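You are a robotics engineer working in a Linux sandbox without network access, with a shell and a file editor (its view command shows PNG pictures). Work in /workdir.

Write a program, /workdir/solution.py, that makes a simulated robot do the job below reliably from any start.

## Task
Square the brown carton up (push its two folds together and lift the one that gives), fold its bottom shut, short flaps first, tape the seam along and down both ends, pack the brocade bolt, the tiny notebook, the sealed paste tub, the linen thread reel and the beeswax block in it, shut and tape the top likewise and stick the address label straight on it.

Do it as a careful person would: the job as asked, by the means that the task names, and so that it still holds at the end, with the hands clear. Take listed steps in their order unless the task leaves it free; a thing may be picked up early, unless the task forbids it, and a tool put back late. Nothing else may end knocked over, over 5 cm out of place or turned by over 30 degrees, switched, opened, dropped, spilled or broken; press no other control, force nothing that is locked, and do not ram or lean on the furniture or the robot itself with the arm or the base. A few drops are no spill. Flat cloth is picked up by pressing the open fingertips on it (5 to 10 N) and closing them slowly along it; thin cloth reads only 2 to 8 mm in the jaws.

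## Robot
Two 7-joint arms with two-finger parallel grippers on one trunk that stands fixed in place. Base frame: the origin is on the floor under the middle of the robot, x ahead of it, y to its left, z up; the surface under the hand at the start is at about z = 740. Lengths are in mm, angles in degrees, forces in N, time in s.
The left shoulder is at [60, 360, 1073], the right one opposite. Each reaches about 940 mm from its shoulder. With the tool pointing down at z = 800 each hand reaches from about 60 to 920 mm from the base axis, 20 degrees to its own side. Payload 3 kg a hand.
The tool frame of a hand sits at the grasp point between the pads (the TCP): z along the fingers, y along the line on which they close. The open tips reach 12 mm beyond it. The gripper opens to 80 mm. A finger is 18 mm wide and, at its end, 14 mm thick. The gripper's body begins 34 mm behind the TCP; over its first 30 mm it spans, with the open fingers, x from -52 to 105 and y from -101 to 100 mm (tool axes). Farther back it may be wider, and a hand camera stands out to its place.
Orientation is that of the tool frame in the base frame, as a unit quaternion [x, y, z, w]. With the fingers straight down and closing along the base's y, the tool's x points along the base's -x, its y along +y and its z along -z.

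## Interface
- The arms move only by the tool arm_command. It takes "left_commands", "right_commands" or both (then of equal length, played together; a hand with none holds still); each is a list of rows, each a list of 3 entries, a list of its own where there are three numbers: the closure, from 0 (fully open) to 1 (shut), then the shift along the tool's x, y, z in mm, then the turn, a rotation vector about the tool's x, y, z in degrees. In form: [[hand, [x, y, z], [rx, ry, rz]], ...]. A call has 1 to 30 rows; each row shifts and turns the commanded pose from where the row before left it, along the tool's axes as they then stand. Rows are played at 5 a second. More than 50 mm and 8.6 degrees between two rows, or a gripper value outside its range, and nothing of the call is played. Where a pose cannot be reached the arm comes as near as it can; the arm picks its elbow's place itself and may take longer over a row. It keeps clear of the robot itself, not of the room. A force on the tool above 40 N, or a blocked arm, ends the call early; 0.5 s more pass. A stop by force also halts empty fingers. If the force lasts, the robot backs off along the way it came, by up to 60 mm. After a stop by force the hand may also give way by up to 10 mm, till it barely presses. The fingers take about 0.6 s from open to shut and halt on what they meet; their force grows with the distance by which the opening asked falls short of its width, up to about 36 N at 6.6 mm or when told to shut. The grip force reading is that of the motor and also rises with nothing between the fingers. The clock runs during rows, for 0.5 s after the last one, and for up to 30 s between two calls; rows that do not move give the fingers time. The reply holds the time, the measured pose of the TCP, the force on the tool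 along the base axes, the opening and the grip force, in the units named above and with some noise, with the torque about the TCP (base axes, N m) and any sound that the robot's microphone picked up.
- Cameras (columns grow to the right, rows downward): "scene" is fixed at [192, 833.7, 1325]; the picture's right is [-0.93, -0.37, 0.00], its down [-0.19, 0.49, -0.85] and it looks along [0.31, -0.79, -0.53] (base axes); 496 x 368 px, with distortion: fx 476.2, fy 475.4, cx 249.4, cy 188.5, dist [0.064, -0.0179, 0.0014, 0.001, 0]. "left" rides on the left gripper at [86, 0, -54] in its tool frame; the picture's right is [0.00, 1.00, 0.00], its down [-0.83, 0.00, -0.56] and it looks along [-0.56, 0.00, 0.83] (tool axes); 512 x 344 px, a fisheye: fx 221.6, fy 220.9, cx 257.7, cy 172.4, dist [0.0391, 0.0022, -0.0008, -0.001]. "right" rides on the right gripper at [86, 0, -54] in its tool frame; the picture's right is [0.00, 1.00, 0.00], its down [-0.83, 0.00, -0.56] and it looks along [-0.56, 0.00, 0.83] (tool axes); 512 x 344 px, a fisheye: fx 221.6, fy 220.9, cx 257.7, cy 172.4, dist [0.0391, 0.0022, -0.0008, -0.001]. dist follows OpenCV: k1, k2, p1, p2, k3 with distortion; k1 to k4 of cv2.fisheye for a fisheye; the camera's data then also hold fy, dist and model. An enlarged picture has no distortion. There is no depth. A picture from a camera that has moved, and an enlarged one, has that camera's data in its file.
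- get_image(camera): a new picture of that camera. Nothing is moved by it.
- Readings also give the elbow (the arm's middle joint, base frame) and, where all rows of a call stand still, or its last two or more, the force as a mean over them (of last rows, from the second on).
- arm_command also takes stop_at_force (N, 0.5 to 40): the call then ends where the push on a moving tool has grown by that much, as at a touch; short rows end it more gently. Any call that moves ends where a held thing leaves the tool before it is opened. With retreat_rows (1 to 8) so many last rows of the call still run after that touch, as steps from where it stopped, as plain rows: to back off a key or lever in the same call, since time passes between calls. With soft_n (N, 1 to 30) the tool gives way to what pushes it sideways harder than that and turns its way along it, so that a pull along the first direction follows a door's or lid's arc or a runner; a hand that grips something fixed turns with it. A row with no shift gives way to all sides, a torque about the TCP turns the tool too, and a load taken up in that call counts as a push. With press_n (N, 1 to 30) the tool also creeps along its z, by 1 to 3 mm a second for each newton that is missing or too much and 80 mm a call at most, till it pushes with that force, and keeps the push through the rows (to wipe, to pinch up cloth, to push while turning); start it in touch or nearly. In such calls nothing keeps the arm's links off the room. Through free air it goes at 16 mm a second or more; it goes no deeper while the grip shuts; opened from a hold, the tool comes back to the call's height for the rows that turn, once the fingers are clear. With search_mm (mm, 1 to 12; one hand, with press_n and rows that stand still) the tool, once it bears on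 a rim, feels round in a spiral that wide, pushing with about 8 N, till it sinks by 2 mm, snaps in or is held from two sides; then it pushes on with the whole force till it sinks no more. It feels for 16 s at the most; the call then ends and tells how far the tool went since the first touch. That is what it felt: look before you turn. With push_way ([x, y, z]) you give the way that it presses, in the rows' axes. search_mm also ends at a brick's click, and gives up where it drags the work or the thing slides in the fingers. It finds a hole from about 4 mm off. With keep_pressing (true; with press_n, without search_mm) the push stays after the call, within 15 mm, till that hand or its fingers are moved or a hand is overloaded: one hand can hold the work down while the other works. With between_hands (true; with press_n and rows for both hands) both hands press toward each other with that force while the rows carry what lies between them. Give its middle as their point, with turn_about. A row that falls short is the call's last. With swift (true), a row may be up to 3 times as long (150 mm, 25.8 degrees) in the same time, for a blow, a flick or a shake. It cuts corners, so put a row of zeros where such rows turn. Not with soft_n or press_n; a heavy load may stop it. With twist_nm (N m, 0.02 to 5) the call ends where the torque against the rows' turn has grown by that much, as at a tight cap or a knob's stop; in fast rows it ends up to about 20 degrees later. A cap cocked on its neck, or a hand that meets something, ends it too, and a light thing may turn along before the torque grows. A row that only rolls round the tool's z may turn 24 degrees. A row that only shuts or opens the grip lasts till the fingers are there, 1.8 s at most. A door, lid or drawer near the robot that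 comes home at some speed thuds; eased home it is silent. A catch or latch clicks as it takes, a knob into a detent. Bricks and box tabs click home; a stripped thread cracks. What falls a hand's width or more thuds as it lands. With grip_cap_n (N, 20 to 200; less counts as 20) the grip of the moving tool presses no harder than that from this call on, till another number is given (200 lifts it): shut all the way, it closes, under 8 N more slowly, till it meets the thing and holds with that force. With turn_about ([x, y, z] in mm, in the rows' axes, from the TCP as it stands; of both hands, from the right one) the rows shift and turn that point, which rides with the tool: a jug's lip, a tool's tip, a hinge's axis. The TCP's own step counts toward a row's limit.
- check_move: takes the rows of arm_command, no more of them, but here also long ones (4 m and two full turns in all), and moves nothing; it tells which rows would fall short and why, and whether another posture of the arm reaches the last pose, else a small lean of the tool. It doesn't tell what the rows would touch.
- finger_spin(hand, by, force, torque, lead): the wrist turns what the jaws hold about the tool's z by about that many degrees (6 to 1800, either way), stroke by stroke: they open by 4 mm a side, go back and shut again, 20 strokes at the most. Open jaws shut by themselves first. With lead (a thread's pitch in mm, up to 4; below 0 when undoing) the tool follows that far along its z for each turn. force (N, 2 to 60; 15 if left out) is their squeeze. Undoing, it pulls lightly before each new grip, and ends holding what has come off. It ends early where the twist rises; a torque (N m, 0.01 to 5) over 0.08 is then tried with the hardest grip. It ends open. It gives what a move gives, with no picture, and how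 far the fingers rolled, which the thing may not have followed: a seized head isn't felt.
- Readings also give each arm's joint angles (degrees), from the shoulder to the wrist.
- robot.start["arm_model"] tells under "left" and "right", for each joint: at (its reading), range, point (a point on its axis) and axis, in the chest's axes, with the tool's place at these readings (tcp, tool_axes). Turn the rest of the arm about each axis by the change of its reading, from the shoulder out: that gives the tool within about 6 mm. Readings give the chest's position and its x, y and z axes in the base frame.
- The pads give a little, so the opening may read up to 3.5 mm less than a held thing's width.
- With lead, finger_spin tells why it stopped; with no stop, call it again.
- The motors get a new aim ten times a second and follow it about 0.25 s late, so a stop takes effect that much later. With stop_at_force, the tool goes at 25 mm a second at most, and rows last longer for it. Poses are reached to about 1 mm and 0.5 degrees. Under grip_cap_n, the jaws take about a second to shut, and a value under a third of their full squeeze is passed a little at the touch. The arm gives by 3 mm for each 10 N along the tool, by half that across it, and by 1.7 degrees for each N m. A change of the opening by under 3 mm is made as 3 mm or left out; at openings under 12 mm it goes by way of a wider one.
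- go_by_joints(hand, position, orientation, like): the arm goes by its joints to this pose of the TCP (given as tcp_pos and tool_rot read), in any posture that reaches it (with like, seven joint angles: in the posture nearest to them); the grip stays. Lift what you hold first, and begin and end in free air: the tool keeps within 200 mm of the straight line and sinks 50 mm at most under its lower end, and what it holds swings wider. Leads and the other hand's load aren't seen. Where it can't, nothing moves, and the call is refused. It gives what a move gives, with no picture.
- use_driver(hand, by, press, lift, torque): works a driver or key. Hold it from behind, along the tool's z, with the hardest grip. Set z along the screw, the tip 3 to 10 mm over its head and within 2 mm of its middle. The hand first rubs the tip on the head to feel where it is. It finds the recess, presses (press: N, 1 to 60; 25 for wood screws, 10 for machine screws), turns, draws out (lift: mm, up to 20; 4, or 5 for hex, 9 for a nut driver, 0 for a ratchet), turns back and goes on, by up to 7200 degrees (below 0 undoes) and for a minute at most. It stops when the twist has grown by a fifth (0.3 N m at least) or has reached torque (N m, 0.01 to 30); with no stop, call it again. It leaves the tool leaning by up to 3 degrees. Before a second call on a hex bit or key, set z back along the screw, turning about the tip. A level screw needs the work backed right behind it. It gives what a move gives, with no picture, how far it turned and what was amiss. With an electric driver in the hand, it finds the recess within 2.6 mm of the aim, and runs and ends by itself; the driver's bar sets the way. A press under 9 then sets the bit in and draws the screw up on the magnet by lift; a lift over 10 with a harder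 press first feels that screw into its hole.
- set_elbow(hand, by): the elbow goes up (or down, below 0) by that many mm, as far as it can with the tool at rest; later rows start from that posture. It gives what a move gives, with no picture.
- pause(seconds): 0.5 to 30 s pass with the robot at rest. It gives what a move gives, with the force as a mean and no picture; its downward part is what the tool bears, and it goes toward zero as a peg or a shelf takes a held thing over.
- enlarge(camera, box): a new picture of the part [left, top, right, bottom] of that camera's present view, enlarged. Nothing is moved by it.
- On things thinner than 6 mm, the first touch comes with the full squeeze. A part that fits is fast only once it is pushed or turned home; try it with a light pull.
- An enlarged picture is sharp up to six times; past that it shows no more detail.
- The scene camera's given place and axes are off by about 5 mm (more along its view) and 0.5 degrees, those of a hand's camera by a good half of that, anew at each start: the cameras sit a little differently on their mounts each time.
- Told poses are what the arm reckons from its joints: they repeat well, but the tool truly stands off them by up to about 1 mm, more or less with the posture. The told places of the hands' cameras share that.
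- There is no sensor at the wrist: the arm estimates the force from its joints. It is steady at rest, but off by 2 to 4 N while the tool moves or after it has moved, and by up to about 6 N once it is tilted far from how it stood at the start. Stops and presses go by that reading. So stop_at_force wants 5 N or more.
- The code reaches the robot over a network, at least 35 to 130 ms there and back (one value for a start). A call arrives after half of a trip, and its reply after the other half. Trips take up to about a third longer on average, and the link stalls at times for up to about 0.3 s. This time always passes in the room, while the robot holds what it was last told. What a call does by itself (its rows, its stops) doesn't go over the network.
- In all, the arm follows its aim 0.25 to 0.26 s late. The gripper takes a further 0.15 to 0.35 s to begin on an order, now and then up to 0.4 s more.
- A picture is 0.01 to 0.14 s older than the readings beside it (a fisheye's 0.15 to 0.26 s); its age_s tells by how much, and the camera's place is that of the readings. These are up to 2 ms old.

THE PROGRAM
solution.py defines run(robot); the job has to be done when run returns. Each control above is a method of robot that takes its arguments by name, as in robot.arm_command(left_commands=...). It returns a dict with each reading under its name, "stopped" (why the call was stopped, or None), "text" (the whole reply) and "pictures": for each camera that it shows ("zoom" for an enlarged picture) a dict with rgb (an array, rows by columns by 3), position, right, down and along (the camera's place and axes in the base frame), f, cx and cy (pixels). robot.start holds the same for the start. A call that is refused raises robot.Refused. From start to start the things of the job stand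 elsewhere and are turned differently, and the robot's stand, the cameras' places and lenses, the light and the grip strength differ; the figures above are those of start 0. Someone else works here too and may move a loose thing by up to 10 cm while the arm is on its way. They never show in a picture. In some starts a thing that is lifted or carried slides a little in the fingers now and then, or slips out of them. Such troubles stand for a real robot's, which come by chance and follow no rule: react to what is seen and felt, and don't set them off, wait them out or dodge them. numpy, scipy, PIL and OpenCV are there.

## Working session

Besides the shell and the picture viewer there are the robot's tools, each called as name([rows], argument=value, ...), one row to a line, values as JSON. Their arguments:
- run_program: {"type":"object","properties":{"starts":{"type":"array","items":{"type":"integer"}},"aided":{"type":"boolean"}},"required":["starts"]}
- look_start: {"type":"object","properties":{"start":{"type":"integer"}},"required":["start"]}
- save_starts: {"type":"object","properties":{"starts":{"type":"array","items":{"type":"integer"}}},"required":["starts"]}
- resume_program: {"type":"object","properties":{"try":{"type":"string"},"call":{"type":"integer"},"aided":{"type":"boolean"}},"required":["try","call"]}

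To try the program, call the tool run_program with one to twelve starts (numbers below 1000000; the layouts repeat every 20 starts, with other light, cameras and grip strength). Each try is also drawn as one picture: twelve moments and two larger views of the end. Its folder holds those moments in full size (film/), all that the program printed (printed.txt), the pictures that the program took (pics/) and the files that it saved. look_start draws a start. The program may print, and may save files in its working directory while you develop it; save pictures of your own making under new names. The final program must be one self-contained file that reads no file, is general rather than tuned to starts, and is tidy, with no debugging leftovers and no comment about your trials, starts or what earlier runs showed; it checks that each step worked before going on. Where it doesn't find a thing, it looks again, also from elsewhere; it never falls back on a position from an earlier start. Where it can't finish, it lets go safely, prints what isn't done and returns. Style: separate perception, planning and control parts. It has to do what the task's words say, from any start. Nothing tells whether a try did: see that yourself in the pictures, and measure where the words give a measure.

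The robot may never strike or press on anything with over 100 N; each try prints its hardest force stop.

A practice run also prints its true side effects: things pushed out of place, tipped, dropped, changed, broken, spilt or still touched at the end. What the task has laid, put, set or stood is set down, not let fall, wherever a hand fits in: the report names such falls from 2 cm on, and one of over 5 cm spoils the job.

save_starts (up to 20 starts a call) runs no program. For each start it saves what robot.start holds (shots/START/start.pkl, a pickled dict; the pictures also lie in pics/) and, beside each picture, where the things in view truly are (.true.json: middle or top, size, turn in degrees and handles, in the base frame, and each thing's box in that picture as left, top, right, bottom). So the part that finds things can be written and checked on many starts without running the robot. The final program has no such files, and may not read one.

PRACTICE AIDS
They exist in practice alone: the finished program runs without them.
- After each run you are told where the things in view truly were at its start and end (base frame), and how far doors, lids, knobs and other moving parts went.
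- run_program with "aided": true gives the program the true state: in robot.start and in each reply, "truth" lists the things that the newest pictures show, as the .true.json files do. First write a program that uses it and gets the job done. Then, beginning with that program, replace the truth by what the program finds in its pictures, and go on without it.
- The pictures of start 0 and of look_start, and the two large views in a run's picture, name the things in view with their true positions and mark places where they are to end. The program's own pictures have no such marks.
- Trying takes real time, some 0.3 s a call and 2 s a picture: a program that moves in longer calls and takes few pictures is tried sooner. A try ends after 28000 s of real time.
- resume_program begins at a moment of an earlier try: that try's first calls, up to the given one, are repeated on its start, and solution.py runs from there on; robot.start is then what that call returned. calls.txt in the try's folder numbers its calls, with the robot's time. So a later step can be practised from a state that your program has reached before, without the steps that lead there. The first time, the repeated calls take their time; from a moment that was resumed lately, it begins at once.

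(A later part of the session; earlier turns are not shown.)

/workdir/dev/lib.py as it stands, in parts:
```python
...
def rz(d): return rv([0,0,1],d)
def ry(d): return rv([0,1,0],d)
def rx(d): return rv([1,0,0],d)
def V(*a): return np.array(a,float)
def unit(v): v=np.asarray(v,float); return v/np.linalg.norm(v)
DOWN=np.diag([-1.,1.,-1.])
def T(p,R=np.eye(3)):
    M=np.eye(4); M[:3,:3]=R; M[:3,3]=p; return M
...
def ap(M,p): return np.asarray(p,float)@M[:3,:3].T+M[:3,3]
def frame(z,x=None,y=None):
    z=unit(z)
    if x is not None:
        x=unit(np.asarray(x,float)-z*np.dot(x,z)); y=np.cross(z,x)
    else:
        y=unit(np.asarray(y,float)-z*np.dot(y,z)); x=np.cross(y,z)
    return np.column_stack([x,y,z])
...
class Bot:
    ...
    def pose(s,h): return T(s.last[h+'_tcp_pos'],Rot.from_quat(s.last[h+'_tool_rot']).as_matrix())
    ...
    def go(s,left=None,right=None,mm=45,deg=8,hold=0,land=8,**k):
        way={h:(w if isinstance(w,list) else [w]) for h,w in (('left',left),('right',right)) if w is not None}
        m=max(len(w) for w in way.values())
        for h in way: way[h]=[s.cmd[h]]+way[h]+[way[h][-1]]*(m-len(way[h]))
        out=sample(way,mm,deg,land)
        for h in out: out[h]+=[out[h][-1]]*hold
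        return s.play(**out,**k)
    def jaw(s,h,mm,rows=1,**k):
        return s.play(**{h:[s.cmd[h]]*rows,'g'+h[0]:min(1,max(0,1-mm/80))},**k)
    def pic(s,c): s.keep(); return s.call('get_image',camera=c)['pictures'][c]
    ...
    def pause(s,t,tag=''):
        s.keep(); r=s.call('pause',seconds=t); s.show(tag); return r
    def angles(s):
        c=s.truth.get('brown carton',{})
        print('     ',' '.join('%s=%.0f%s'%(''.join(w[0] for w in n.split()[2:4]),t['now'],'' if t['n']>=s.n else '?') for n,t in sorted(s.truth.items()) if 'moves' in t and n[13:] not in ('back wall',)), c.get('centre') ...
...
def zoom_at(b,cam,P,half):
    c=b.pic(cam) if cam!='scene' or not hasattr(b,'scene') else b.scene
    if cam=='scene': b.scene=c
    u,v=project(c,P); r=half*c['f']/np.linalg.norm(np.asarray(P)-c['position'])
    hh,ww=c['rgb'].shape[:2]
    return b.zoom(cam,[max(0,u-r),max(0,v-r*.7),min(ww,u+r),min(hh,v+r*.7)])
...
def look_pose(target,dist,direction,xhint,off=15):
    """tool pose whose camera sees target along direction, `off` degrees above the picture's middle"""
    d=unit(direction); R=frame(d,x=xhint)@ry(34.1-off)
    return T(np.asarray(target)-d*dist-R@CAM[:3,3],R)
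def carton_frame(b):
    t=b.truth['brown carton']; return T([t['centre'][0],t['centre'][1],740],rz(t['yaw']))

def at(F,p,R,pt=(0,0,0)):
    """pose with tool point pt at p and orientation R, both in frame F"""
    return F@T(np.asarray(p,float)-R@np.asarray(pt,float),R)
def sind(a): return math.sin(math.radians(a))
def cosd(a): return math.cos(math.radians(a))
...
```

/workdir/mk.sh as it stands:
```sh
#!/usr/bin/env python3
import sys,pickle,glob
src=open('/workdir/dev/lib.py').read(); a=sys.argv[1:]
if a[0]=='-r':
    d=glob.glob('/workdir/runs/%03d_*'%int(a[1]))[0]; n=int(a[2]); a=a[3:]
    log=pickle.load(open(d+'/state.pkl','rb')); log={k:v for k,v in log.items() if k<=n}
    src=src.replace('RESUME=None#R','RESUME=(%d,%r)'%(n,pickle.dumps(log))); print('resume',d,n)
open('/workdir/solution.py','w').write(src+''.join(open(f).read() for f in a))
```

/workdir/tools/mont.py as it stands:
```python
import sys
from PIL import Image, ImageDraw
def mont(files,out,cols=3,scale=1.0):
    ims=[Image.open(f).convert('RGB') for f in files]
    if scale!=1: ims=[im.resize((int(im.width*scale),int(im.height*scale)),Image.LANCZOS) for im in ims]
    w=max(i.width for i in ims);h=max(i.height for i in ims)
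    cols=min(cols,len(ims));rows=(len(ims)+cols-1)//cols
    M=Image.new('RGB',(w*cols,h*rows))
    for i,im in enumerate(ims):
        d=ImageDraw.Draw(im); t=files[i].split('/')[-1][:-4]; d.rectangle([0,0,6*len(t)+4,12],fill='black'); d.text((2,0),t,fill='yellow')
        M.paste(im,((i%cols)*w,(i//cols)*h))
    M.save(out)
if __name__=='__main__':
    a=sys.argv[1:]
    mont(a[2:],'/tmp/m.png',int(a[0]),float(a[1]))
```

View /workdir/start0/pics/000_scene.png

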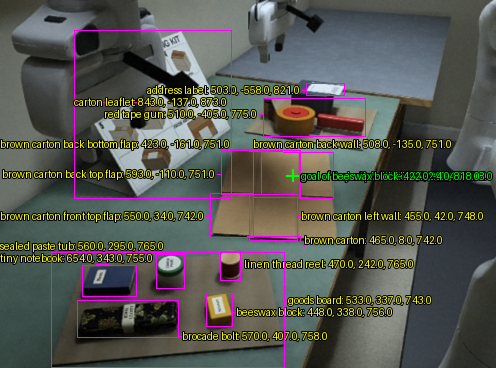

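```bash
cd /workdir; python3 -c "
import json
d=json.load(open('shots/0/pics/000_scene.true.json'))
d=d if isinstance(d,list) else d.get('things',d)
for t in d: print({k:v for k,v in t.items() if k!='box'})
"; ls runs/*/pics | head -120
```

```text
{'name': 'brown carton', 'centre': [465.0, 8.0, 742.0], 'size': [220.0, 101.0, 4.0], 'yaw': -73.0, 'tilt': 0, 'foot_top_z': [740.0, 743.0]}
{'name': 'brocade bolt', 'centre': [570.0, 407.0, 758.0], 'size': [46.0, 150.0, 24.0], 'yaw': -61.0, 'tilt': 0, 'foot_top_z': [746.0, 770.0]}
{'name': 'brown carton inside', 'top': [422.0, -4.0, 818.0], 'size': [208.0, 138.0], 'yaw': -73.0}
{'name': 'tiny notebook', 'centre': [654.0, 343.0, 755.0], 'size': [54.0, 78.0, 18.0], 'yaw': -67.0, 'tilt': 0, 'foot_top_z': [746.0, 764.0]}
{'name': 'sealed paste tub', 'centre': [560.0, 295.0, 765.0], 'size': [48.0, 48.0, 38.0], 'yaw': -63.0, 'tilt': 0, 'foot_top_z': [746.0, 784.0]}
{'name': 'linen thread reel', 'centre': [470.0, 242.0, 765.0], 'size': [36.0, 36.0, 38.0], 'yaw': -63.0, 'tilt': 0, 'foot_top_z': [746.0, 784.0]}
{'name': 'beeswax block', 'centre': [448.0, 338.0, 756.0], 'size': [50.0, 34.0, 20.0], 'yaw': -55.0, 'tilt': 0, 'foot_top_z': [746.0, 766.0]}
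{'name': 'address label', 'centre': [503.0, -558.0, 821.0], 'size': [76.0, 100.0, 0.0], 'yaw': -89.0, 'tilt': 0, 'foot_top_z': [820.0, 822.0]}
{'name': 'brown carton back wall', 'centre': [508.0, -135.0, 751.0], 'moves': 'turns', 'axis': [-0.96, -0.29, 0.0], 'pivot': [540.0, -240.0, 749.0], 'now': 178.0, 'shut_open': [90.0, 0.0]}
{'name': 'brown carton back top flap', 'centre': [593.0, -110.0, 751.0], 'handles': [[622.0, -101.0, 751.0]], 'moves': 'turns', 'axis': [-0.29, 0.96, 0.0], 'pivot': [556.0, -121.0, 751.0], 'now': 0.0, 'shut_open': [90.0, 0.0]}
{'name': 'brown carton back bottom flap', 'centre': [423.0, -161.0, 751.0], 'handles': [[405.0, -204.0, 751.0]], 'moves': 'turns', 'axis': [0.29, -0.96, 0.0], 'pivot': [459.0, -150.0, 751.0], 'now': 0.0, 'shut_open': [90.0, 0.0]}
{'name': 'red tape gun', 'centre': [510.0, -405.0, 775.0], 'size': [307.0, 125.0, 58.0], 'yaw': 1.0, 'tilt': 0, 'foot_top_z': [746.0, 804.0], 'handles': [[417.0, -425.0, 775.0]]}
{'name': 'goods board', 'centre': [533.0, 337.0, 743.0], 'size': [220.0, 340.0, 6.0], 'yaw': -63.0, 'tilt': 0, 'foot_top_z': [740.0, 746.0]}
{'name': 'brown carton front top flap', 'centre': [550.0, 34.0, 742.0], 'handles': [[578.0, 43.0, 742.0]], 'moves': 'turns', 'axis': [0.29, -0.96, 0.0], 'pivot': [513.0, 23.0, 742.0], 'now': 0.0, 'shut_open': [90.0, 0.0]}
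{'name': 'carton leaflet', 'centre': [843.0, -137.0, 873.0], 'size': [420.0, 193.0, 265.0], 'yaw': -96.0, 'tilt': 0, 'foot_top_z': [740.0, 1005.0]}
{'name': 'brown carton left wall', 'centre': [455.0, 42.0, 748.0], 'moves': 'turns', 'axis': [-0.96, -0.29, 0.0], 'pivot': [476.0, -30.0, 749.0], 'now': 2.0, 'shut_open': [90.0, 0.0]}
runs/002_start8/pics:
000_left.json
000_left.png
000_right.json
000_right.png
000_scene.json
000_scene.png
001_zoom.json
001_zoom.png
002_zoom.json
002_zoom.png
003_zoom.json
003_zoom.png
004_zoom.json
004_zoom.png
005_zoom.json
005_zoom.png
006_zoom.json
006_zoom.png
007_zoom.json
007_zoom.png
008_zoom.json
008_zoom.png

runs/003_start0/pics:
000_left.json
000_left.png
000_right.json
000_right.png
000_scene.json
000_scene.png
002_right.json
002_right.png
003_zoom.json
003_zoom.png
004_right.json
004_right.png
005_zoom.json
005_zoom.png
006_right.json
006_right.png
007_zoom.json
007_zoom.png
010_right.json
010_right.png
011_zoom.json
011_zoom.png
012_right.json
012_right.png
013_zoom.json
013_zoom.png
015_right.json
015_right.png
016_zoom.json
016_zoom.png
017_right.json
017_right.png
018_zoom.json
018_zoom.png
021_right.json
021_right.png
022_zoom.json
022_zoom.png
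024_right.json
024_right.png
025_zoom.json
025_zoom.png

runs/004_start8/pics:
000_left.json
000_left.png
000_right.json
000_right.png
000_scene.json
000_scene.png
002_left.json
002_left.png
003_zoom.json
003_zoom.png
004_left.json
004_left.png
005_zoom.json
005_zoom.png
006_left.json
006_left.png
007_zoom.json
007_zoom.png
010_left.json
010_left.png
011_zoom.json
011_zoom.png
012_left.json
012_left.png
013_zoom.json
013_zoom.png
015_left.json
015_left.png
016_zoom.json
016_zoom.png

runs/005_start8/pics:
000_left.json
000_left.png
000_right.json
000_right.png
000_scene.json
000_scene.png
004_scene.json
004_scene.png
017_scene.json
017_scene.png
018_scene.json
018_scene.png
019_zoom.json
019_zoom.png
023_scene.json
023_scene.png
024_zoom.json
024_zoom.png
```

```bash
cd /workdir; python3 tools/mont.py 3 0.8 runs/002_start8/pics/00[1-6]_zoom.png; python3 -c "
from PIL import Image; print(Image.open('/tmp/m.png').size)"
```

```text
(1188, 590)
```

View /tmp/m.png

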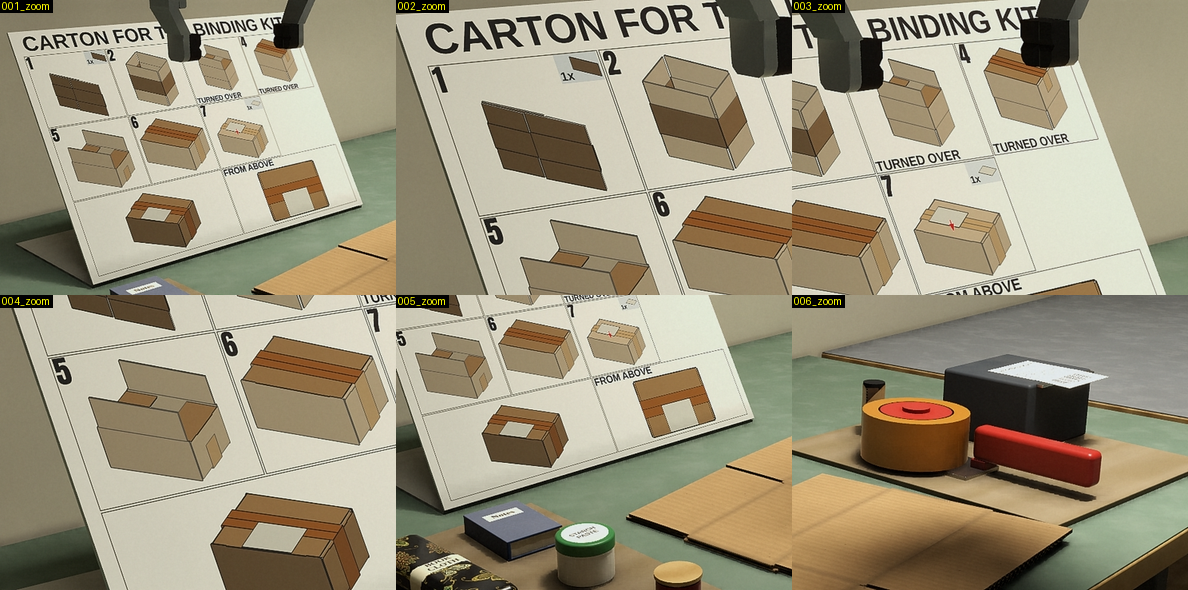

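```bash
cd /workdir; cat runs/010_start8/printed.txt | cut -c1-250; cat runs/010_start3/printed.txt | cut -c1-250; cat runs/008_start8/printed.txt | cut -c1-220; cat dev/e6.py; python3 - <<'E'
import json
for s in range(20):
    d=json.load(open(f'shots/{s}/pics/000_scene.true.json'))
    d=d if isinstance(d,list) else d.get('things',d)
    t={x['name']:x for x in d}
    print(s,*[(n[:8],t[n]['centre'][:2],t[n]['yaw']) if n in t else None for n in ('brown carton','red tape gun','goods board','carton leaflet')])
E
```

```text
#2  t=4 |L e(-0 -0 -1) F(-0 0 1) o0 |R e(-0 -0 -0) F(0 1 -0) o0
(0, 1.5, 0, 2): 2.0/1 F5 | 2.0/1 F11 | 2.0/1 F15 | 3.6/0 F22 back 2.0 [-0.1 -1.   2. ] Lz 0.7
#9  t=12 |L e(-0 -0 1) F(1 0 0) o0 |R e(-0 0 -0) F(1 2 -2) o0 STOP:stopped in row 3 (left hand): the force on the tool passed its limit at 40 N (the readings are from after the stop); the commanded pose is now the measured one
(0, -1, 0, 2): 2.0/1 F5 | 2.0/1 F10 | 2.0/1 F16 | 2.0/1 F21 | 3.7/0 F27 back 2.0 [-0.  0.  2.] Lz 0.6
(0, -1, 0, 5): 2.0/1 F6 | 2.0/1 F11 | 3.1/1 F16 back 2.0 [-0.1 -1.   2. ] Lz -0.3
(5, -1, 0, 2): 2.0/1 F7 | 2.0/0 F12 | 3.0/0 F16 | 2.7/0 F22 | 2.7/0 F28 back 2.0 [0.1 1.  2. ] Lz -0.8
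(0, -1, 8, 5): 2.0/2 F7 | 2.0/2 F11 | 2.0/2 F16 | 2.0/2 F22 | 2.0/2 F28 back 2.0 [-0.  0.  2.] Lz 0.6
(0, -1, -8, 2): 2.0/1 F7 | 2.0/1 F12 | 2.0/1 F17 | 2.0/1 F22 | 4.6/0 F28 back 2.0 [-0.  0.  2.] Lz 0.9
(-5, -1, 0, 2): 2.0/1 F6 | 2.0/1 F10 | 2.0/1 F16 | 2.0/1 F21 | 3.9/0 F27 back 2.0 [-0.1 -1.   2. ] Lz -0.1
real 142 s, began at 9614
#2  t=4 |L e(0 0 0) F(0 -0 -0) o0 |R e(0 -0 -1) F(-1 -3 0) o0
(0, 1.5, 0, 2): 2.0/1 F4 | 2.0/1 F9 | 2.0/1 F15 | 3.7/0 F21 back 2.0 [-1.  -0.1  2. ] Lz -1.6
(0, -1, 0, 2): 2.0/1 F4 | 2.0/1 F8 | 2.0/1 F16 | 2.1/1 F21 | 3.5/0 F29 back 2.0 [-1.  -0.1  2. ] Lz -2.7
(0, -1, 0, 5): 2.0/1 F4 | 2.0/1 F9 | 3.7/0 F16 back 2.0 [-0.1  1.   2. ] Lz -1.8
(5, -1, 0, 2): 2.0/1 F4 | 2.0/1 F10 | 2.0/1 F16 | 3.1/0 F22 back 2.0 [ 0. -0.  2.] Lz -2.3
(0, -1, 8, 5): 2.0/0 F5 | 2.0/0 F10 | 3.2/0 F16 back 2.0 [-0.9 -1.1  2. ] Lz -2.5
(0, -1, -8, 2): 2.0/1 F5 | 2.0/1 F9 | 2.0/1 F16 | 2.0/1 F21 | 4.3/0 F28 back 2.0 [-0.9 -1.1  2. ] Lz -1.9
(-5, -1, 0, 2): 2.0/1 F5 | 2.0/1 F11 | 2.0/1 F16 | 2.0/0 F22 | 3.0/0 F28 back 2.0 [ 0.1 -1.   2. ] Lz -2.8
real 144 s, began at 9614
    back_bottom=0.0 back_top=0.0 back_wall=81.7 front_top=0.0 left_bottom=0.0 left_top=0.0 left_wall=98.3 right_bottom=-0.0 right_wall=98.3 {'centre': [565.0, 22.0, 748.0], 'yaw': -85.0, 'tilt': 3, 'n': 1}
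#2  t=36 | L p[554.2 159.  764. ] e[-1.1 -4.8 -1. ] F[0.6 0.8 0.2] o0.0 | R p[574.5 -90.6 937.5] e[-2.3 -0.4 -9.7] F[-2.1  1.8 -0.3] o0.0
    back_bottom=0.1 back_top=0.1 back_wall=140.6 front_bottom=0.0 front_top=0.0 left_bottom=0.0 left_top=0.0 left_wall=39.4 right_bottom=-0.0 right_wall=39.4 {'centre': [562.0, 34.0, 742.0], 'yaw': -85.0, 'tilt': 0, 'n':
#3  t=37 | L p[554.3 159.2 763.8] e[-1.  -4.6 -1.2] F[0.6 0.9 0.2] o0.0 | R p[574.7 -90.8 937.4] e[-2.1 -0.6 -9.8] F[-2.1  1.9 -0.4] o0.0
    back_bottom=0.1 back_top=0.1 back_wall=141.8 front_bottom=0.0 front_top=0.0 left_bottom=0.0 left_top=0.0 left_wall=38.2 right_bottom=-0.0 right_wall=38.2 {'centre': [562.0, 34.0, 742.0], 'yaw': -85.0, 'tilt': 0, 'n':
#4  t=41 | L p[554.3 159.2 763.8] e[-1.  -4.6 -1.2] F[0.7 1.  0.3] o0.0 | R p[574.7 -90.8 937.4] e[-2.1 -0.6 -9.8] F[-2.1  1.9 -0.4] o0.0
    back_bottom=0.1 back_top=0.1 back_wall=141.8 front_bottom=0.0 front_top=0.0 left_bottom=0.0 left_top=0.0 left_wall=38.2 right_bottom=-0.0(old) right_wall=38.2 {'centre': [562.0, 34.0, 742.0], 'yaw': -85.0, 'tilt': 0,
#5  t=44 | L p[451.  323.8 952. ] e[ 1.  -6.2  2. ] F[ 0.6 -0.5  0.5] o0.0 | R p[574.9 -90.8 937.3] e[-1.9 -0.6 -9.9] F[-1.1  1.3 -1.4] o0.0
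    back_bottom=0.1 back_top=0.1 back_wall=141.8 front_bottom=0.0 front_top=0.0 left_bottom=0.0 left_top=0.0 left_wall=38.2 right_bottom=-0.0 right_wall=38.2 {'centre': [562.0, 34.0, 742.0], 'yaw': -85.0, 'tilt': 0, 'n':
#6  t=48 | L p[450.9 323.3 952.3] e[ 0.9 -6.7  2.3] F[ 0.5 -1.9  1.3] o0.0 | R p[463.  -94.2 846.4] e[-2.7 -1.4 -9.4] F[-1.6  0.6  1.9] o0.0
    back_bottom=0.5 back_top=0.1 back_wall=144.5 front_bottom=0.0 front_top=0.0 left_bottom=0.0 left_top=0.0 left_wall=35.5 right_bottom=-0.0 right_wall=35.5 {'centre': [563.0, 36.0, 742.0], 'yaw': -85.0, 'tilt': 0, 'n':
#8  t=49 | L p[450.9 323.4 952.2] e[ 0.9 -6.6  2.2] F[ 0.9 -1.7  1.1] o0.0 | R p[464.4 -94.5 827.7] e[-3.1 -1.9 -8.8] F[-0.6  1.8  0.4] o0.0
    back_bottom=0.5 back_top=0.1 back_wall=153.1 front_bottom=0.0 front_top=0.0 left_bottom=0.0 left_top=0.0(old) left_wall=26.9 right_bottom=-0.0 right_wall=26.9 {'centre': [567.0, 42.0, 742.0], 'yaw': -88.0, 'tilt': 0,
#9  t=50 | L p[450.9 323.3 952.2] e[ 0.9 -6.7  2.2] F[ 0.9 -1.2  1.2] o0.0 | R p[462.9 -93.9 846.3] e[-2.8 -1.1 -9.5] F[0.7 1.6 0. ] o0.0
    back_bottom=0.5 back_top=0.1 back_wall=153.1 front_bottom=0.0 front_top=0.0(old) left_bottom=0.0 left_top=0.0(old) left_wall=26.9 right_bottom=-0.0 right_wall=26.9 {'centre': [567.0, 42.0, 742.0], 'yaw': -88.0, 'tilt
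#10  t=52 | L p[450.9 323.4 952.3] e[ 0.9 -6.6  2.3] F[ 0.8 -1.3  1.3] o0.0 | R p[469.7 -93.7 814.6] e[-3.3 -1.6 -8.7] F[0.1 0.2 1.1] o0.0
    back_bottom=0.5 back_top=0.1 back_wall=158.6 front_bottom=0.0 front_top=0.0(old) left_bottom=0.0 left_top=0.0(old) left_wall=21.4 right_bottom=-0.0 right_wall=21.4 {'centre': [572.0, 46.0, 742.0], 'yaw': -89.0, 'tilt
#11  t=53 | L p[450.9 323.3 952.2] e[ 0.9 -6.7  2.2] F[ 0.3 -1.2  0.3] o0.0 | R p[462.5 -94.2 846.7] e[-3.2 -1.4 -9.1] F[ 0.1  1.7 -0.3] o0.0
    back_bottom=0.5 back_top=0.1 back_wall=158.6 front_bottom=0.0 front_top=0.0(old) left_bottom=0.0 left_top=0.0(old) left_wall=21.4 right_bottom=-0.0 right_wall=21.4 {'centre': [572.0, 46.0, 742.0], 'yaw': -89.0, 'tilt
#12  t=56 | L p[450.8 323.4 952.3] e[ 0.8 -6.6  2.3] F[ 0.3 -1.3  0.4] o0.0 | R p[462.4 -94.2 846.7] e[-3.3 -1.4 -9.1] F[ 0.   1.5 -0.4] o0.0
    back_bottom=0.5 back_top=0.1 back_wall=158.6 front_bottom=0.0 front_top=0.0(old) left_bottom=0.0 left_top=0.0(old) left_wall=21.4 right_bottom=-0.0 right_wall=21.4 {'centre': [572.0, 46.0, 742.0], 'yaw': -89.0, 'tilt
31.701271533966064
def run(robot):
    t0=time.time()
    b=Bot(robot)
    b.pic('scene'); b.angles()
    b.go(right=T([0,-10,40])@b.cmd['right'],left=T([0,5,10])@b.cmd['left'],mm=40); b.angles()
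    b.pause(0.5); b.angles()
    b.pause(3); b.angles()
    b.go(left=[T([0,20,60])@b.cmd['left'],T([450,330,950],DOWN)]); b.angles()
    C=carton_frame(b); a=b.truth['brown carton left wall']['now']
    c,n=math.cos(math.radians(a)),math.sin(math.radians(a))
    hz=3+150*n; uc=150*c
    RL=frame([0,0,-1],x=[0,-1,0])
    def P(ang,r=55,lift=0):
        an=math.radians(ang); return C@T([uc,-52-r*math.cos(an),hz+3+12-r*math.sin(an)+lift],RL)
    b.go(right=[T([0,0,40])@b.cmd['right'],P(0,55,60),P(0,55,5)]); b.pic('scene'); b.angles()
    for ang in (15,30):
        b.go(right=P(ang),mm=10,hold=2); b.angles()
        b.go(right=P(0,55,5),hold=1); b.angles()
    b.pause(2); b.angles()
    print(time.time()-t0)
0 ('brown ca', [465.0, 8.0], -73.0) ('red tape', [510.0, -405.0], 1.0) ('goods bo', [533.0, 337.0], -63.0) ('carton l', [843.0, -137.0], -96.0)
1 ('brown ca', [636.0, 66.0], -69.0) ('red tape', [631.0, -299.0], 0.0) None None
2 ('brown ca', [487.0, 177.0], -93.0) ('red tape', [582.0, -217.0], -5.0) None ('carton l', [881.0, 38.0], -88.0)
3 ('brown ca', [514.0, 154.0], -93.0) ('red tape', [501.0, -212.0], 1.0) None ('carton l', [834.0, 72.0], -95.0)
4 ('brown ca', [466.0, -34.0], -89.0) None None None
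5 ('brown ca', [608.0, 148.0], -60.0) ('red tape', [625.0, -244.0], 12.0) None None
6 ('brown ca', [559.0, 60.0], -100.0) None ('goods bo', [592.0, 426.0], -21.0) None
7 ('brown ca', [601.0, 32.0], -84.0) ('red tape', [632.0, -308.0], -1.0) ('goods bo', [627.0, 341.0], -81.0) None
8 ('brown ca', [559.0, 103.0], -85.0) None ('goods bo', [597.0, 376.0], -91.0) None
9 ('brown ca', [670.0, 23.0], -83.0) None ('goods bo', [715.0, 356.0], 144.0) None
10 ('brown ca', [434.0, 43.0], -70.0) None ('goods bo', [492.0, 389.0], 78.0) ('carton l', [776.0, -22.0], -85.0)
11 ('brown ca', [588.0, 204.0], -86.0) None None None
12 ('brown ca', [484.0, 31.0], -99.0) None ('goods bo', [589.0, 355.0], -171.0) None
13 ('brown ca', [538.0, 124.0], -106.0) ('red tape', [563.0, -263.0], -2.0) None None
14 ('brown ca', [612.0, 36.0], -122.0) ('red tape', [634.0, -323.0], 3.0) ('goods bo', [617.0, 367.0], -11.0) None
15 ('brown ca', [541.0, 62.0], -100.0) None ('goods bo', [578.0, 390.0], 96.0) None
16 ('brown ca', [620.0, 74.0], -71.0) ('red tape', [605.0, -299.0], 13.0) None None
17 ('brown ca', [500.0, 23.0], -74.0) ('red tape', [554.0, -355.0], 12.0) None ('carton l', [915.0, -75.0], -94.0)
18 ('brown ca', [538.0, 145.0], -101.0) None ('goods bo', [643.0, 461.0], 67.0) None
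19 ('brown ca', [502.0, 87.0], -100.0) None None None
```

```bash
cd /workdir; cat > dev/sq.py <<'E'
RL=frame([0,0,-1],x=[-1,0,0]); RR=frame([0,0,-1],x=[1,0,0])
def square(b,end=90):
    C=carton_frame(b)
    def L(d,z=1.5): return at(C,[-110+d,0,z+3],RL,[-9,0,9])
    def Rr(a,uh,d,tilt,dz=0):
        P=V(uh+220+150*cosd(a)+3*sind(a),0,3+150*sind(a)-3*cosd(a)); dg=unit(P-V(uh,0,0))
        return at(C,P-d*dg+V(0,0,dz),ry(-tilt)@RR,[-9,0,9])
    b.go(left=[L(-15,100),L(-8,4),L(-3)],right=[Rr(2,-110,-15,0,100),Rr(2,-110,-8,0,5),Rr(2,-110,-3,0,2.5)],gl=1,gr=1,hold=1,quiet=True)
    b.go(left=[L(2.5),L(2.5),L(11),L(11),L(6),L(3)],right=[Rr(2,-110,2.5,0,2.5),Rr(5.5,-110,2.5,0,2.5),Rr(5.5,-110,11,0,2.5),Rr(11,-110,11,0,2.5),Rr(16,-110,6,2,2.5),Rr(20,-110,3,4,2.5)],mm=5); b.angles()
    if b.truth['brown carton left wall']['now']<10: return None
    def uh(a): return max(-110,-119+52-55/math.tan(math.radians(a))+3/sind(a))
    b.go(left=L(0,2),right=Rr(25,-110,3,8,2.5),quiet=True)
    b.go(right=[Rr(a,uh(a),2,8+(a-25)/65*22) for a in range(30,end+1,5)],hold=1); b.angles()
    return C@T([uh(90)+110,0,0])
E
cat > dev/e9.py <<'E'
def expA(b):
    C=square(b)
    if C is None: return
    b.mem['C']=C
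    b.pic('scene'); b.angles()
    b.go(left=[T(C[:3,0]*-25+V(0,0,20))@b.cmd['left'],at(C,[-190,0,150],ry(-10)@RL),at(C,[-140,0,190],ry(-30)@RL,[0,0,12]),at(C,[-90,0,165],ry(-30)@RL,[0,0,12])],gl=0.4,mm=50); b.angles()
    b.go(left=at(C,[-90,0,156],ry(-30)@RL,[0,0,12]),mm=4,hold=2); b.angles()
    RD=frame([0,0,-1],x=[0,-1,0])
    def P(ang,r=35,lift=0,pitch=0):
        return at(C,[60,-52-r*cosd(ang)-lift*sind(ang),153+lift*cosd(ang)-r*sind(ang)],rx(pitch)@RD,[0,0,4])
    b.go(right=[T(C[:3,0]*20+V(0,0,40))@b.cmd['right'],P(0,35,50),P(0,35,16)],mm=50); b.pic('scene'); b.angles()
    for ang in (30,60,90,120):
        b.go(right=[P(x,35,12,max(0,x-75)) for x in range(15,ang+1,15)],hold=1,tag=str(ang)); b.angles()
        b.go(right=[P(x,35,14,max(0,x-75)) for x in range(ang-15,-1,-15)],hold=1,quiet=True); b.angles()
    b.pause(2); b.angles()
    b.go(left=T([0,0,40])@b.cmd['left'],hold=3); b.pic('scene'); b.angles()
def gun_frame(b):
    t=b.truth['red tape gun']; return T([t['centre'][0],t['centre'][1],775],rz(t['yaw']))
def expB(b):
    G=gun_frame(b); C=carton_frame(b); print(b.truth['red tape gun'])
    g=V(-40,-18,0)
    b.go(right=[at(G,g+V(0,0,80),DOWN),at(G,g,DOWN)],gr=0.35,hold=2); b.pic('right')
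    b.jaw('right',0,rows=3); print(b.last['right_grasp_force'],b.last['right_torque'])
    b.go(right=at(G,g+V(0,0,60),DOWN),mm=20,hold=4); b.pic('right'); print(b.last['right_torque'],b.truth['red tape gun'])
    RG=frame([0,1,0],x=[0,0,1]); rol=V(-181,-32.5,0)
    p0=ap(C,[190,80,11])
    def P(dx,dz,th): return at(np.eye(4),p0+V(dx,0,12+dz),RG@rz(th),rol)
    b.go(right=[at(G,g+V(0,0,200),DOWN),P(0,60,0)],left=look_pose(p0+V(-50,0,20),200,[0,-1,-.5],[0,0,1]),hold=3); b.pic('left'); b.pic('scene'); print(b.last['right_torque'],b.truth['red tape gun'],b.cmd['right'][:3,3])
    b.go(right=P(0,10,0),hold=2); zoom_at(b,'left',p0+V(0,0,20),60)
    b.go(right=P(0,-15,0),stop_at_force=8); print(b.pose('right')[:3,3]-P(0,0,0)[:3,3]); zoom_at(b,'left',p0+V(0,0,20),60)
    dz=(b.pose('right')[:3,3]-P(0,0,0)[:3,3])[2]; b.mem.update(dz=dz,p0=p0)
    b.go(right=P(0,dz-2,0),hold=2)
    for dx in (-20,-60,-100):
        b.go(right=P(dx,dz-2,0),mm=10); zoom_at(b,'left',p0+V(-50,0,20),100)
    b.go(right=P(-100,dz+30,0),mm=10,hold=2); zoom_at(b,'left',p0+V(-50,0,20),100); b.angles()
def main(b):
    import os; print(os.getcwd(),os.listdir('.'))
    b.pic('scene')
    x=b.truth['brown carton']['centre'][0]
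    (expB if abs(x-465)<5 else expA)(b)
E
./mk.sh dev/sq.py dev/e9.py
```

```text
(no output)
```

run_program(starts=[0,8], aided=true)

```text
start 0: the program ran to its end; ended at 27 s after 28 calls; force stops 2, the hardest at 66 N; side effects: kit gun is still touched; kit carton left top is still touched; picture: runs/011_start0/film.png
truly, at the start (base frame, mm): brown carton middle [465.0, 8.0, 742.0], turned -73.0 degrees; brocade bolt middle [570.0, 407.0, 758.0], turned -61.0 degrees; brown carton inside top [422.0, -4.0, 818.0], turned -73.0 degrees; tiny notebook middle [654.0, 343.0, 755.0], turned -67.0 degrees; sealed paste tub middle [560.0, 295.0, 765.0], turned -63.0 degrees; linen thread reel middle [470.0, 242.0, 765.0], turned -63.0 degrees; beeswax block middle [448.0, 338.0, 756.0], turned -55.0 degrees; address label middle [503.0, -558.0, 821.0], turned -89.0 degrees; brown carton back wall middle [508.0, -135.0, 751.0], turned to 178.0 degrees (shut 90.0, open 0.0); brown carton back top flap middle [593.0, -110.0, 751.0], turned to 0.0 degrees (shut 90.0, open 0.0); brown carton back bottom flap middle [423.0, -161.0, 751.0], turned to 0.0 degrees (shut 90.0, open 0.0); red tape gun middle [510.0, -405.0, 775.0], turned 1.0 degrees; goods board middle [533.0, 337.0, 743.0], turned -63.0 degrees; brown carton front top flap middle [550.0, 34.0, 742.0], turned to 0.0 degrees (shut 90.0, open 0.0); carton leaflet middle [843.0, -137.0, 873.0], turned -96.0 degrees; brown carton left wall middle [455.0, 42.0, 748.0], turned to 2.0 degrees (shut 90.0, open 0.0)
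truly, at the end (base frame, mm): brown carton middle [467.0, -16.0, 742.0], turned -71.0 degrees; brocade bolt middle [570.0, 407.0, 758.0], turned -61.0 degrees; brown carton inside top [425.0, -30.0, 818.0], turned -71.0 degrees; tiny notebook middle [654.0, 343.0, 755.0], turned -67.0 degrees; sealed paste tub middle [560.0, 295.0, 765.0], turned -63.0 degrees; linen thread reel middle [470.0, 242.0, 765.0], turned -63.0 degrees; beeswax block middle [448.0, 338.0, 756.0], turned -55.0 degrees; address label middle [503.0, -558.0, 821.0], turned -89.0 degrees; brown carton front top flap middle [551.0, 13.0, 742.0], turned to -0.0 degrees (shut 90.0, open 0.0); brown carton left top flap middle [536.0, 45.0, 748.0], turned to 0.4 degrees (shut 90.0, open 0.0); red tape gun middle [547.0, -139.0, 935.0], turned 114.0 degrees; brown carton left wall middle [456.0, 17.0, 748.0], turned to 2.0 degrees (shut 90.0, open 0.0); brown carton back top flap middle [600.0, -129.0, 751.0], turned to 0.5 degrees (shut 90.0, open 0.0); brown carton back wall middle [515.0, -158.0, 751.0], turned to 178.0 degrees (shut 90.0, open 0.0); brown carton front bottom flap middle [383.0, -44.0, 742.0], turned to 0.0 degrees (shut 90.0, open 0.0); brown carton left bottom flap middle [376.0, -10.0, 748.0], turned to 0.0 degrees (shut 90.0, open 0.0)
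truly, parts that move: brown carton back wall turns from 90 (shut) to 0 (open) degrees: 178 at the start, 178 to 178 on the way, 178 at the end; brown carton back top flap turns from 90 (shut) to 0 (open) degrees: 0 at the start, 0 to 0.5 on the way, 0.5 at the end; brown carton back bottom flap turns from 90 (shut) to 0 (open) degrees: 0 at the start, 0 to 0 on the way, 0 at the end; brown carton front top flap turns from 90 (shut) to 0 (open) degrees: 0 at the start, 0 to 0 on the way, -0 at the end; brown carton left wall turns from 90 (shut) to 0 (open) degrees: 2 at the start, 2 to 2 on the way, 2 at the end; brown carton front bottom flap turns from 90 (shut) to 0 (open) degrees: 0 at the start, 0 to 0 on the way, 0 at the end; brown carton right bottom flap turns from 90 (shut) to 0 (open) degrees: -0 at the start, -0 to -0 on the way, -0 at the end; brown carton right wall turns from 90 (shut) to 0 (open) degrees: 2 at the start, 2 to 2 on the way, 2 at the end
/workdir/runs/011_start0 ['.link', 'solution.py', 'printed.txt', 'pics']
{'name': 'red tape gun', 'centre': [510.0, -405.0, 775.0], 'size': [307.0, 125.0, 58.0], 'yaw': 1.0, 'tilt': 0, 'foot_top_z': [746.0, 804.0], 'handles': [[417.0, -425.0, 775.0]], 'n': 1}
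#2  t=4 |L e(0 0 0) F(1 0 -1) o80 |R e(-0 0 11) F(0 -1 -0) o52 STOP:stopped in row 15 (right hand): the force on the tool passed its limit at 66 N (the readings are from after the stop); the commanded pose is now the measured one
#4  t=5 |L e(0 0 0) F(0 0 -1) o80 |R e(-0 -0 0) F(1 -1 1) o22
35.7 [0.16, 0.18, -0.11]
#5  t=8 |L e(0 0 0) F(1 1 0) o80 |R e(0 -0 -0) F(-1 -1 -5) o22
[-0.01, 0.22, 0.0] {'name': 'red tape gun', 'centre': [509.0, -406.0, 823.0], 'size': [307.0, 125.0, 58.0], 'yaw': 1.0, 'tilt': 0, 'foot_top_z': [794.0, 853.0], 'handles': [[416.0, -425.0, 824.0]], 'n': 6}
#7  t=12 |L e(6 10 22) F(-3 -1 10) o80 |R e(-139 -237 -29) F(0 1 -6) o22 STOP:stopped in row 17 (left hand): the force on the tool passed its limit at 50 N (the readings are from after the stop); the commanded pose is now the measured one
[-0.12, 0.36, 0.0] {'name': 'red tape gun', 'centre': [508.0, -406.0, 960.0], 'size': [307.0, 125.0, 58.0], 'yaw': 1.0, 'tilt': 0, 'foot_top_z': [930.0, 989.0], 'handles': [[415.0, -425.0, 960.0]], 'n': 9} [ 469.5 -423.7  971.1]
#10  t=17 |L e(0 0 0) F(-4 -1 11) o80 |R e(0 -0 -0) F(-1 -1 -2) o22
#13  t=18 |L e(-0 -0 1) F(-0 -1 3) o80 |R e(1 -1 16) F(-2 0 -0) o22 STOP:stopped in row 2 (right hand): the force on the tool changed by as much as was asked; the commanded pose now lies on the row's line, as far along as the tool got
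[ 0.5 -0.6  1. ]
#16  t=20 |L e(0 -0 1) F(-1 -2 3) o80 |R e(0 0 2) F(-2 0 5) o22
#17  t=21 |L e(0 -0 1) F(0 -2 3) o80 |R e(0 1 2) F(0 -1 8) o22
#20  t=23 |L e(0 -0 1) F(0 -2 3) o80 |R e(0 0 2) F(1 -2 8) o22
#23  t=25 |L e(0 -0 1) F(-0 -2 3) o80 |R e(1 0 2) F(-1 -2 6) o22
#26  t=27 |L e(0 -0 1) F(-1 -1 4) o80 |R e(-0 -0 -1) F(-2 -1 -5) o22
      bb=0? bt=0 fb=0 ft=-0 lt=0 lw=2 rb=-0? rt=-0 rw=2? [467.0, -16.0, 742.0] -71.0 0
real 83 s, began at 9982

start 8: the program ran to its end; ended at 47 s after 21 calls; force stops 0; side effects: none; picture: runs/011_start8/film.png
truly, at the start (base frame, mm): brown carton middle [559.0, 103.0, 742.0], turned -85.0 degrees; brocade bolt middle [663.0, 420.0, 758.0], turned -89.0 degrees; brown carton inside top [514.0, 99.0, 818.0], turned -85.0 degrees; tiny notebook middle [707.0, 324.0, 755.0], turned -95.0 degrees; sealed paste tub middle [602.0, 326.0, 765.0], turned -91.0 degrees; linen thread reel middle [496.0, 323.0, 765.0], turned -91.0 degrees; beeswax block middle [523.0, 418.0, 756.0], turned -83.0 degrees; address label middle [614.0, -414.0, 821.0], turned -95.0 degrees; brown carton back bottom flap middle [482.0, -54.0, 751.0], turned to 0.0 degrees (shut 90.0, open 0.0); brown carton right bottom flap middle [489.0, -89.0, 744.0], turned to -0.0 degrees (shut 90.0, open 0.0); brown carton back wall middle [571.0, -47.0, 751.0], turned to 178.0 degrees (shut 90.0, open 0.0); goods board middle [597.0, 376.0, 743.0], turned -91.0 degrees; brown carton front bottom flap middle [470.0, 96.0, 742.0], turned to 0.0 degrees (shut 90.0, open 0.0); brown carton back top flap middle [659.0, -40.0, 751.0], turned to 0.0 degrees (shut 90.0, open 0.0); brown carton left bottom flap middle [471.0, 131.0, 748.0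], turned to 0.0 degrees (shut 90.0, open 0.0); brown carton left wall middle [556.0, 138.0, 748.0], turned to 2.0 degrees (shut 90.0, open 0.0)
truly, at the end (base frame, mm): brown carton middle [559.0, 101.0, 742.0], turned -85.0 degrees; brocade bolt middle [663.0, 420.0, 758.0], turned -89.0 degrees; brown carton inside top [515.0, 98.0, 818.0], turned -85.0 degrees; tiny notebook middle [707.0, 324.0, 755.0], turned -95.0 degrees; sealed paste tub middle [602.0, 326.0, 765.0], turned -91.0 degrees; linen thread reel middle [496.0, 323.0, 765.0], turned -91.0 degrees; beeswax block middle [523.0, 418.0, 756.0], turned -83.0 degrees; address label middle [614.0, -414.0, 821.0], turned -95.0 degrees; brown carton back bottom flap middle [483.0, -52.0, 778.0], turned to 0.0 degrees (shut 90.0, open 0.0); brown carton back wall middle [572.0, -45.0, 778.0], turned to 167.7 degrees (shut 90.0, open 0.0); brown carton right bottom flap middle [491.0, -89.0, 758.0], turned to -0.0 degrees (shut 90.0, open 0.0); brown carton left wall middle [556.0, 138.0, 762.0], turned to 12.3 degrees (shut 90.0, open 0.0); brown carton front bottom flap middle [471.0, 94.0, 742.0], turned to 0.0 degrees (shut 90.0, open 0.0); brown carton left bottom flap middle [472.0, 131.0, 762.0], turned to 0.0 degrees (shut 90.0, open 0.0); brown carton left top flap middle [641.0, 146.0, 762.0], turned to 0.0 degrees (shut 90.0, open 0.0); brown carton back top flap middle [660.0, -37.0, 778.0], turned to 0.0 degrees (shut 90.0, open 0.0)
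truly, parts that move: brown carton back bottom flap turns from 90 (shut) to 0 (open) degrees: 0 at the start, 0 to 0 on the way, 0 at the end; brown carton right bottom flap turns from 90 (shut) to 0 (open) degrees: -0 at the start, -0 to -0 on the way, -0 at the end; brown carton back wall turns from 90 (shut) to 0 (open) degrees: 178 at the start, 163.1 to 178 on the way, 167.7 at the end; brown carton front bottom flap turns from 90 (shut) to 0 (open) degrees: 0 at the start, 0 to 0 on the way, 0 at the end; brown carton back top flap turns from 90 (shut) to 0 (open) degrees: 0 at the start, 0 to 0 on the way, 0 at the end; brown carton left bottom flap turns from 90 (shut) to 0 (open) degrees: 0 at the start, 0 to 0 on the way, 0 at the end; brown carton left wall turns from 90 (shut) to 0 (open) degrees: 2 at the start, 2 to 16.9 on the way, 12.3 at the end; brown carton left top flap turns from 90 (shut) to 0 (open) degrees: 0 at the start, 0 to 0 on the way, 0 at the end
/workdir/runs/011_start8 ['.link', 'solution.py', 'printed.txt', 'pics']
#3  t=8 |L e(-1 4 -1) F(-0 7 1) o0 |R e(0 -4 -1) F(-0 -7 -0) o0
      bb=0? bt=0 fb=0 lb=0 lt=0 lw=16 rb=-0 [559.0, 104.0, 743.0] -85.0 1
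#5  t=13 |L e(-0 0 -0) F(0 -1 1) o0 |R e(-0 0 -1) F(-1 0 -1) o0
      bb=0 bt=0 fb=0 ft=0 lb=0 lt=0 lw=12 rb=-0? [559.0, 101.0, 742.0] -85.0 0
      bb=0 bt=0 fb=0 ft=0 lb=0 lt=0 lw=12 rb=-0? [559.0, 101.0, 742.0] -85.0 0
#7  t=17 |L e(-1 0 -1) F(1 2 1) o48 |R e(-0 -0 -1) F(-2 1 -1) o0
      bb=0 bt=0 fb=0 ft=0? lb=0 lt=0 lw=12 rb=-0 [559.0, 101.0, 742.0] -85.0 0
#8  t=18 |L e(-0 -0 -1) F(1 1 1) o48 |R e(-0 -0 -1) F(-2 1 -0) o0
      bb=0 bt=0 fb=0 ft=0? lb=0 lt=0 lw=12 rb=-0 [559.0, 101.0, 742.0] -85.0 0
#9  t=23 |L e(-0 -0 -1) F(2 2 1) o48 |R e(-0 -1 -0) F(-1 3 -0) o0
      bb=0 bt=0? fb=0 ft=0 lb=0 lt=0 lw=12 rb=-0 [559.0, 101.0, 742.0] -85.0 0
#11 30 t=24 |L e(-0 0 -1) F(2 1 0) o48 |R e(-1 1 -1) F(0 2 -0) o0
      bb=0 bt=0? fb=0 ft=0 lb=0 lt=0 lw=12 rb=-0 [559.0, 101.0, 742.0] -85.0 0
      bb=0 bt=0? fb=0 ft=0 lb=0 lt=0 lw=12 rb=-0 [559.0, 101.0, 742.0] -85.0 0
#13 60 t=27 |L e(-0 -0 -1) F(1 1 0) o48 |R e(-1 -0 0) F(-0 0 1) o0
      bb=0 bt=0? fb=0 ft=0 lb=0 lt=0 lw=12 rb=-0 [559.0, 101.0, 742.0] -85.0 0
      bb=0 bt=0? fb=0 ft=0 lb=0 lt=0 lw=12 rb=-0 [559.0, 101.0, 742.0] -85.0 0
#15 90 t=32 |L e(-0 -0 -1) F(2 1 1) o48 |R e(-1 -0 -1) F(1 1 -1) o0
      bb=0 bt=0 fb=0 ft=0? lb=0 lt=0 lw=12 rb=-0 [559.0, 101.0, 742.0] -85.0 0
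      bb=0 bt=0? fb=0 ft=0 lb=0 lt=0 lw=12 rb=-0 [559.0, 101.0, 742.0] -85.0 0
#17 120 t=39 |L e(-0 -0 -1) F(2 2 1) o48 |R e(-0 0 1) F(-1 2 -1) o0
      bb=0 bt=0 fb=0 ft=0? lb=0 lt=0 lw=12 rb=-0 [559.0, 101.0, 742.0] -85.0 0
      bb=0 bt=0? fb=0 ft=0 lb=0 lt=0 lw=12 rb=-0 [559.0, 101.0, 742.0] -85.0 0
#19  t=45 |L e(-0 0 -1) F(1 1 0) o48 |R e(-0 0 0) F(-0 1 -1) o0
      bb=0 bt=0? fb=0 ft=0 lb=0 lt=0 lw=12 rb=-0 [559.0, 101.0, 742.0] -85.0 0
#20  t=46 |L e(-0 0 -1) F(-0 -0 -0) o48 |R e(-0 0 0) F(-0 1 -1) o0
      bb=0 bt=0 fb=0 ft=0? lb=0 lt=0 lw=12 rb=-0 [559.0, 101.0, 742.0] -85.0 0
real 80 s, began at 9982
```

View /workdir/runs/011_start0/film.png

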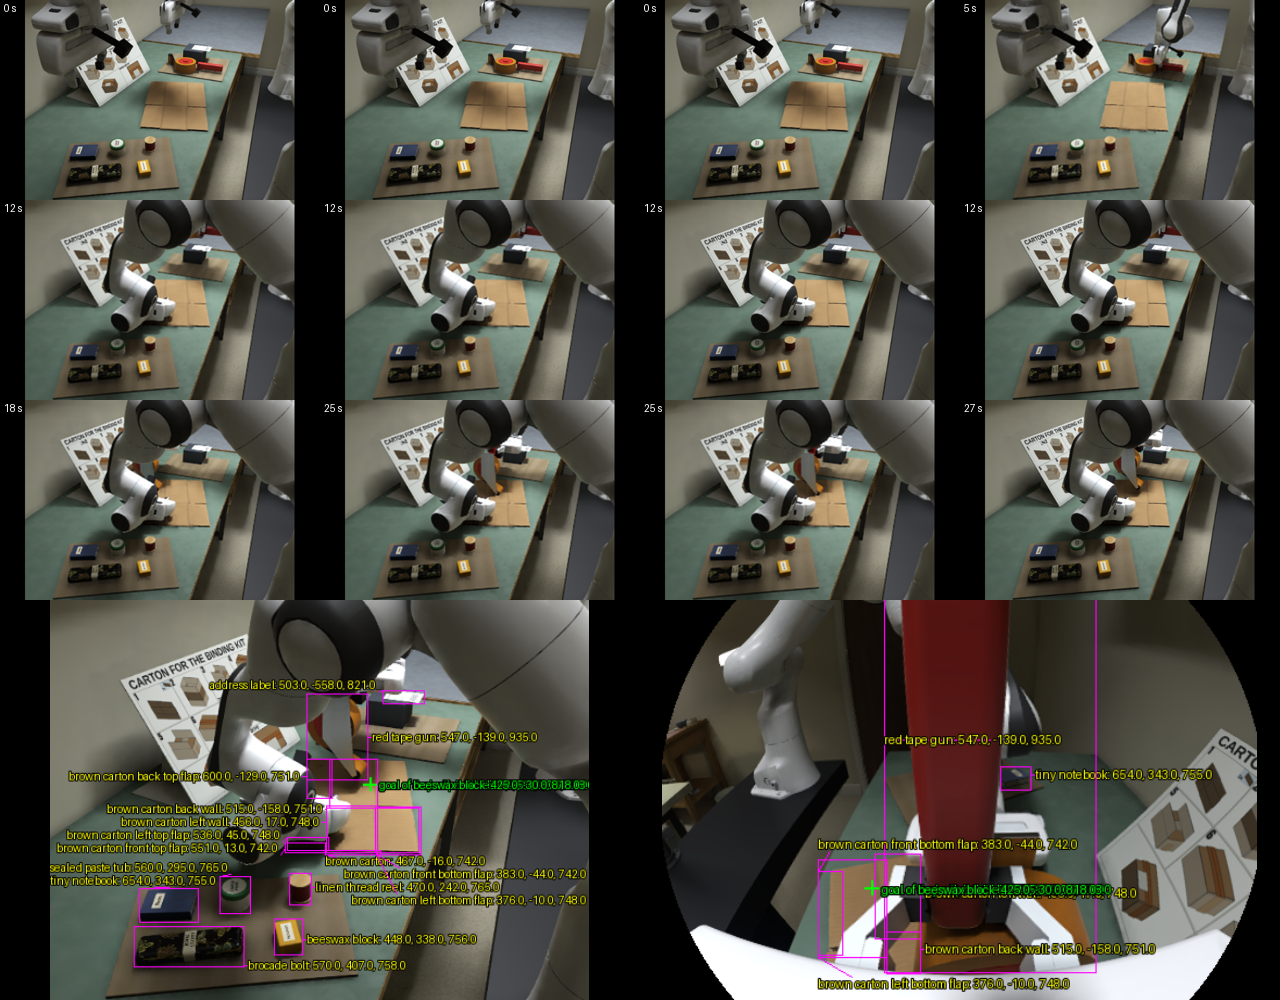

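```bash
cd /workdir; ls runs/011_start0/pics/*.png runs/011_start8/film; python3 tools/mont.py 3 0.8 runs/011_start0/pics/003_right.png runs/011_start0/pics/006_right.png runs/011_start0/pics/0{12,15,19,22,25,28}_zoom.png runs/011_start0/pics/027_left.png
```

```text
runs/011_start0/pics/000_left.png
runs/011_start0/pics/000_right.png
runs/011_start0/pics/000_scene.png
runs/011_start0/pics/001_scene.png
runs/011_start0/pics/003_right.png
runs/011_start0/pics/007_right.png
runs/011_start0/pics/010_left.png
runs/011_start0/pics/011_scene.png
runs/011_start0/pics/013_left.png
runs/011_start0/pics/014_zoom.png
runs/011_start0/pics/017_left.png
runs/011_start0/pics/018_zoom.png
runs/011_start0/pics/021_left.png
runs/011_start0/pics/022_zoom.png
runs/011_start0/pics/024_left.png
runs/011_start0/pics/025_zoom.png
runs/011_start0/pics/028_left.png
runs/011_start0/pics/029_zoom.png
runs/011_start0/pics/031_left.png
runs/011_start0/pics/032_zoom.png

runs/011_start8/film:
00_0s.png
01_0s.png
02_8s.png
03_13s.png
04_18s.png
05_23s.png
06_23s.png
07_29s.png
08_35s.png
09_42s.png
10_47s.png
11_47s.pngTraceback (most recent call last):
  File "/workdir/tools/mont.py", line 15, in <module>
    mont(a[2:],'/tmp/m.png',int(a[0]),float(a[1]))
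    ~~~~^^^^^^^^^^^^^^^^^^^^^^^^^^^^^^^^^^^^^^^^^^
  File "/workdir/tools/mont.py", line 4, in mont
    ims=[Image.open(f).convert('RGB') for f in files]
         ~~~~~~~~~~^^^
    fp = builtins.open(filename, "rb")
FileNotFoundError: [Errno 2] No such file or directory: 'runs/011_start0/pics/006_right.png'
```

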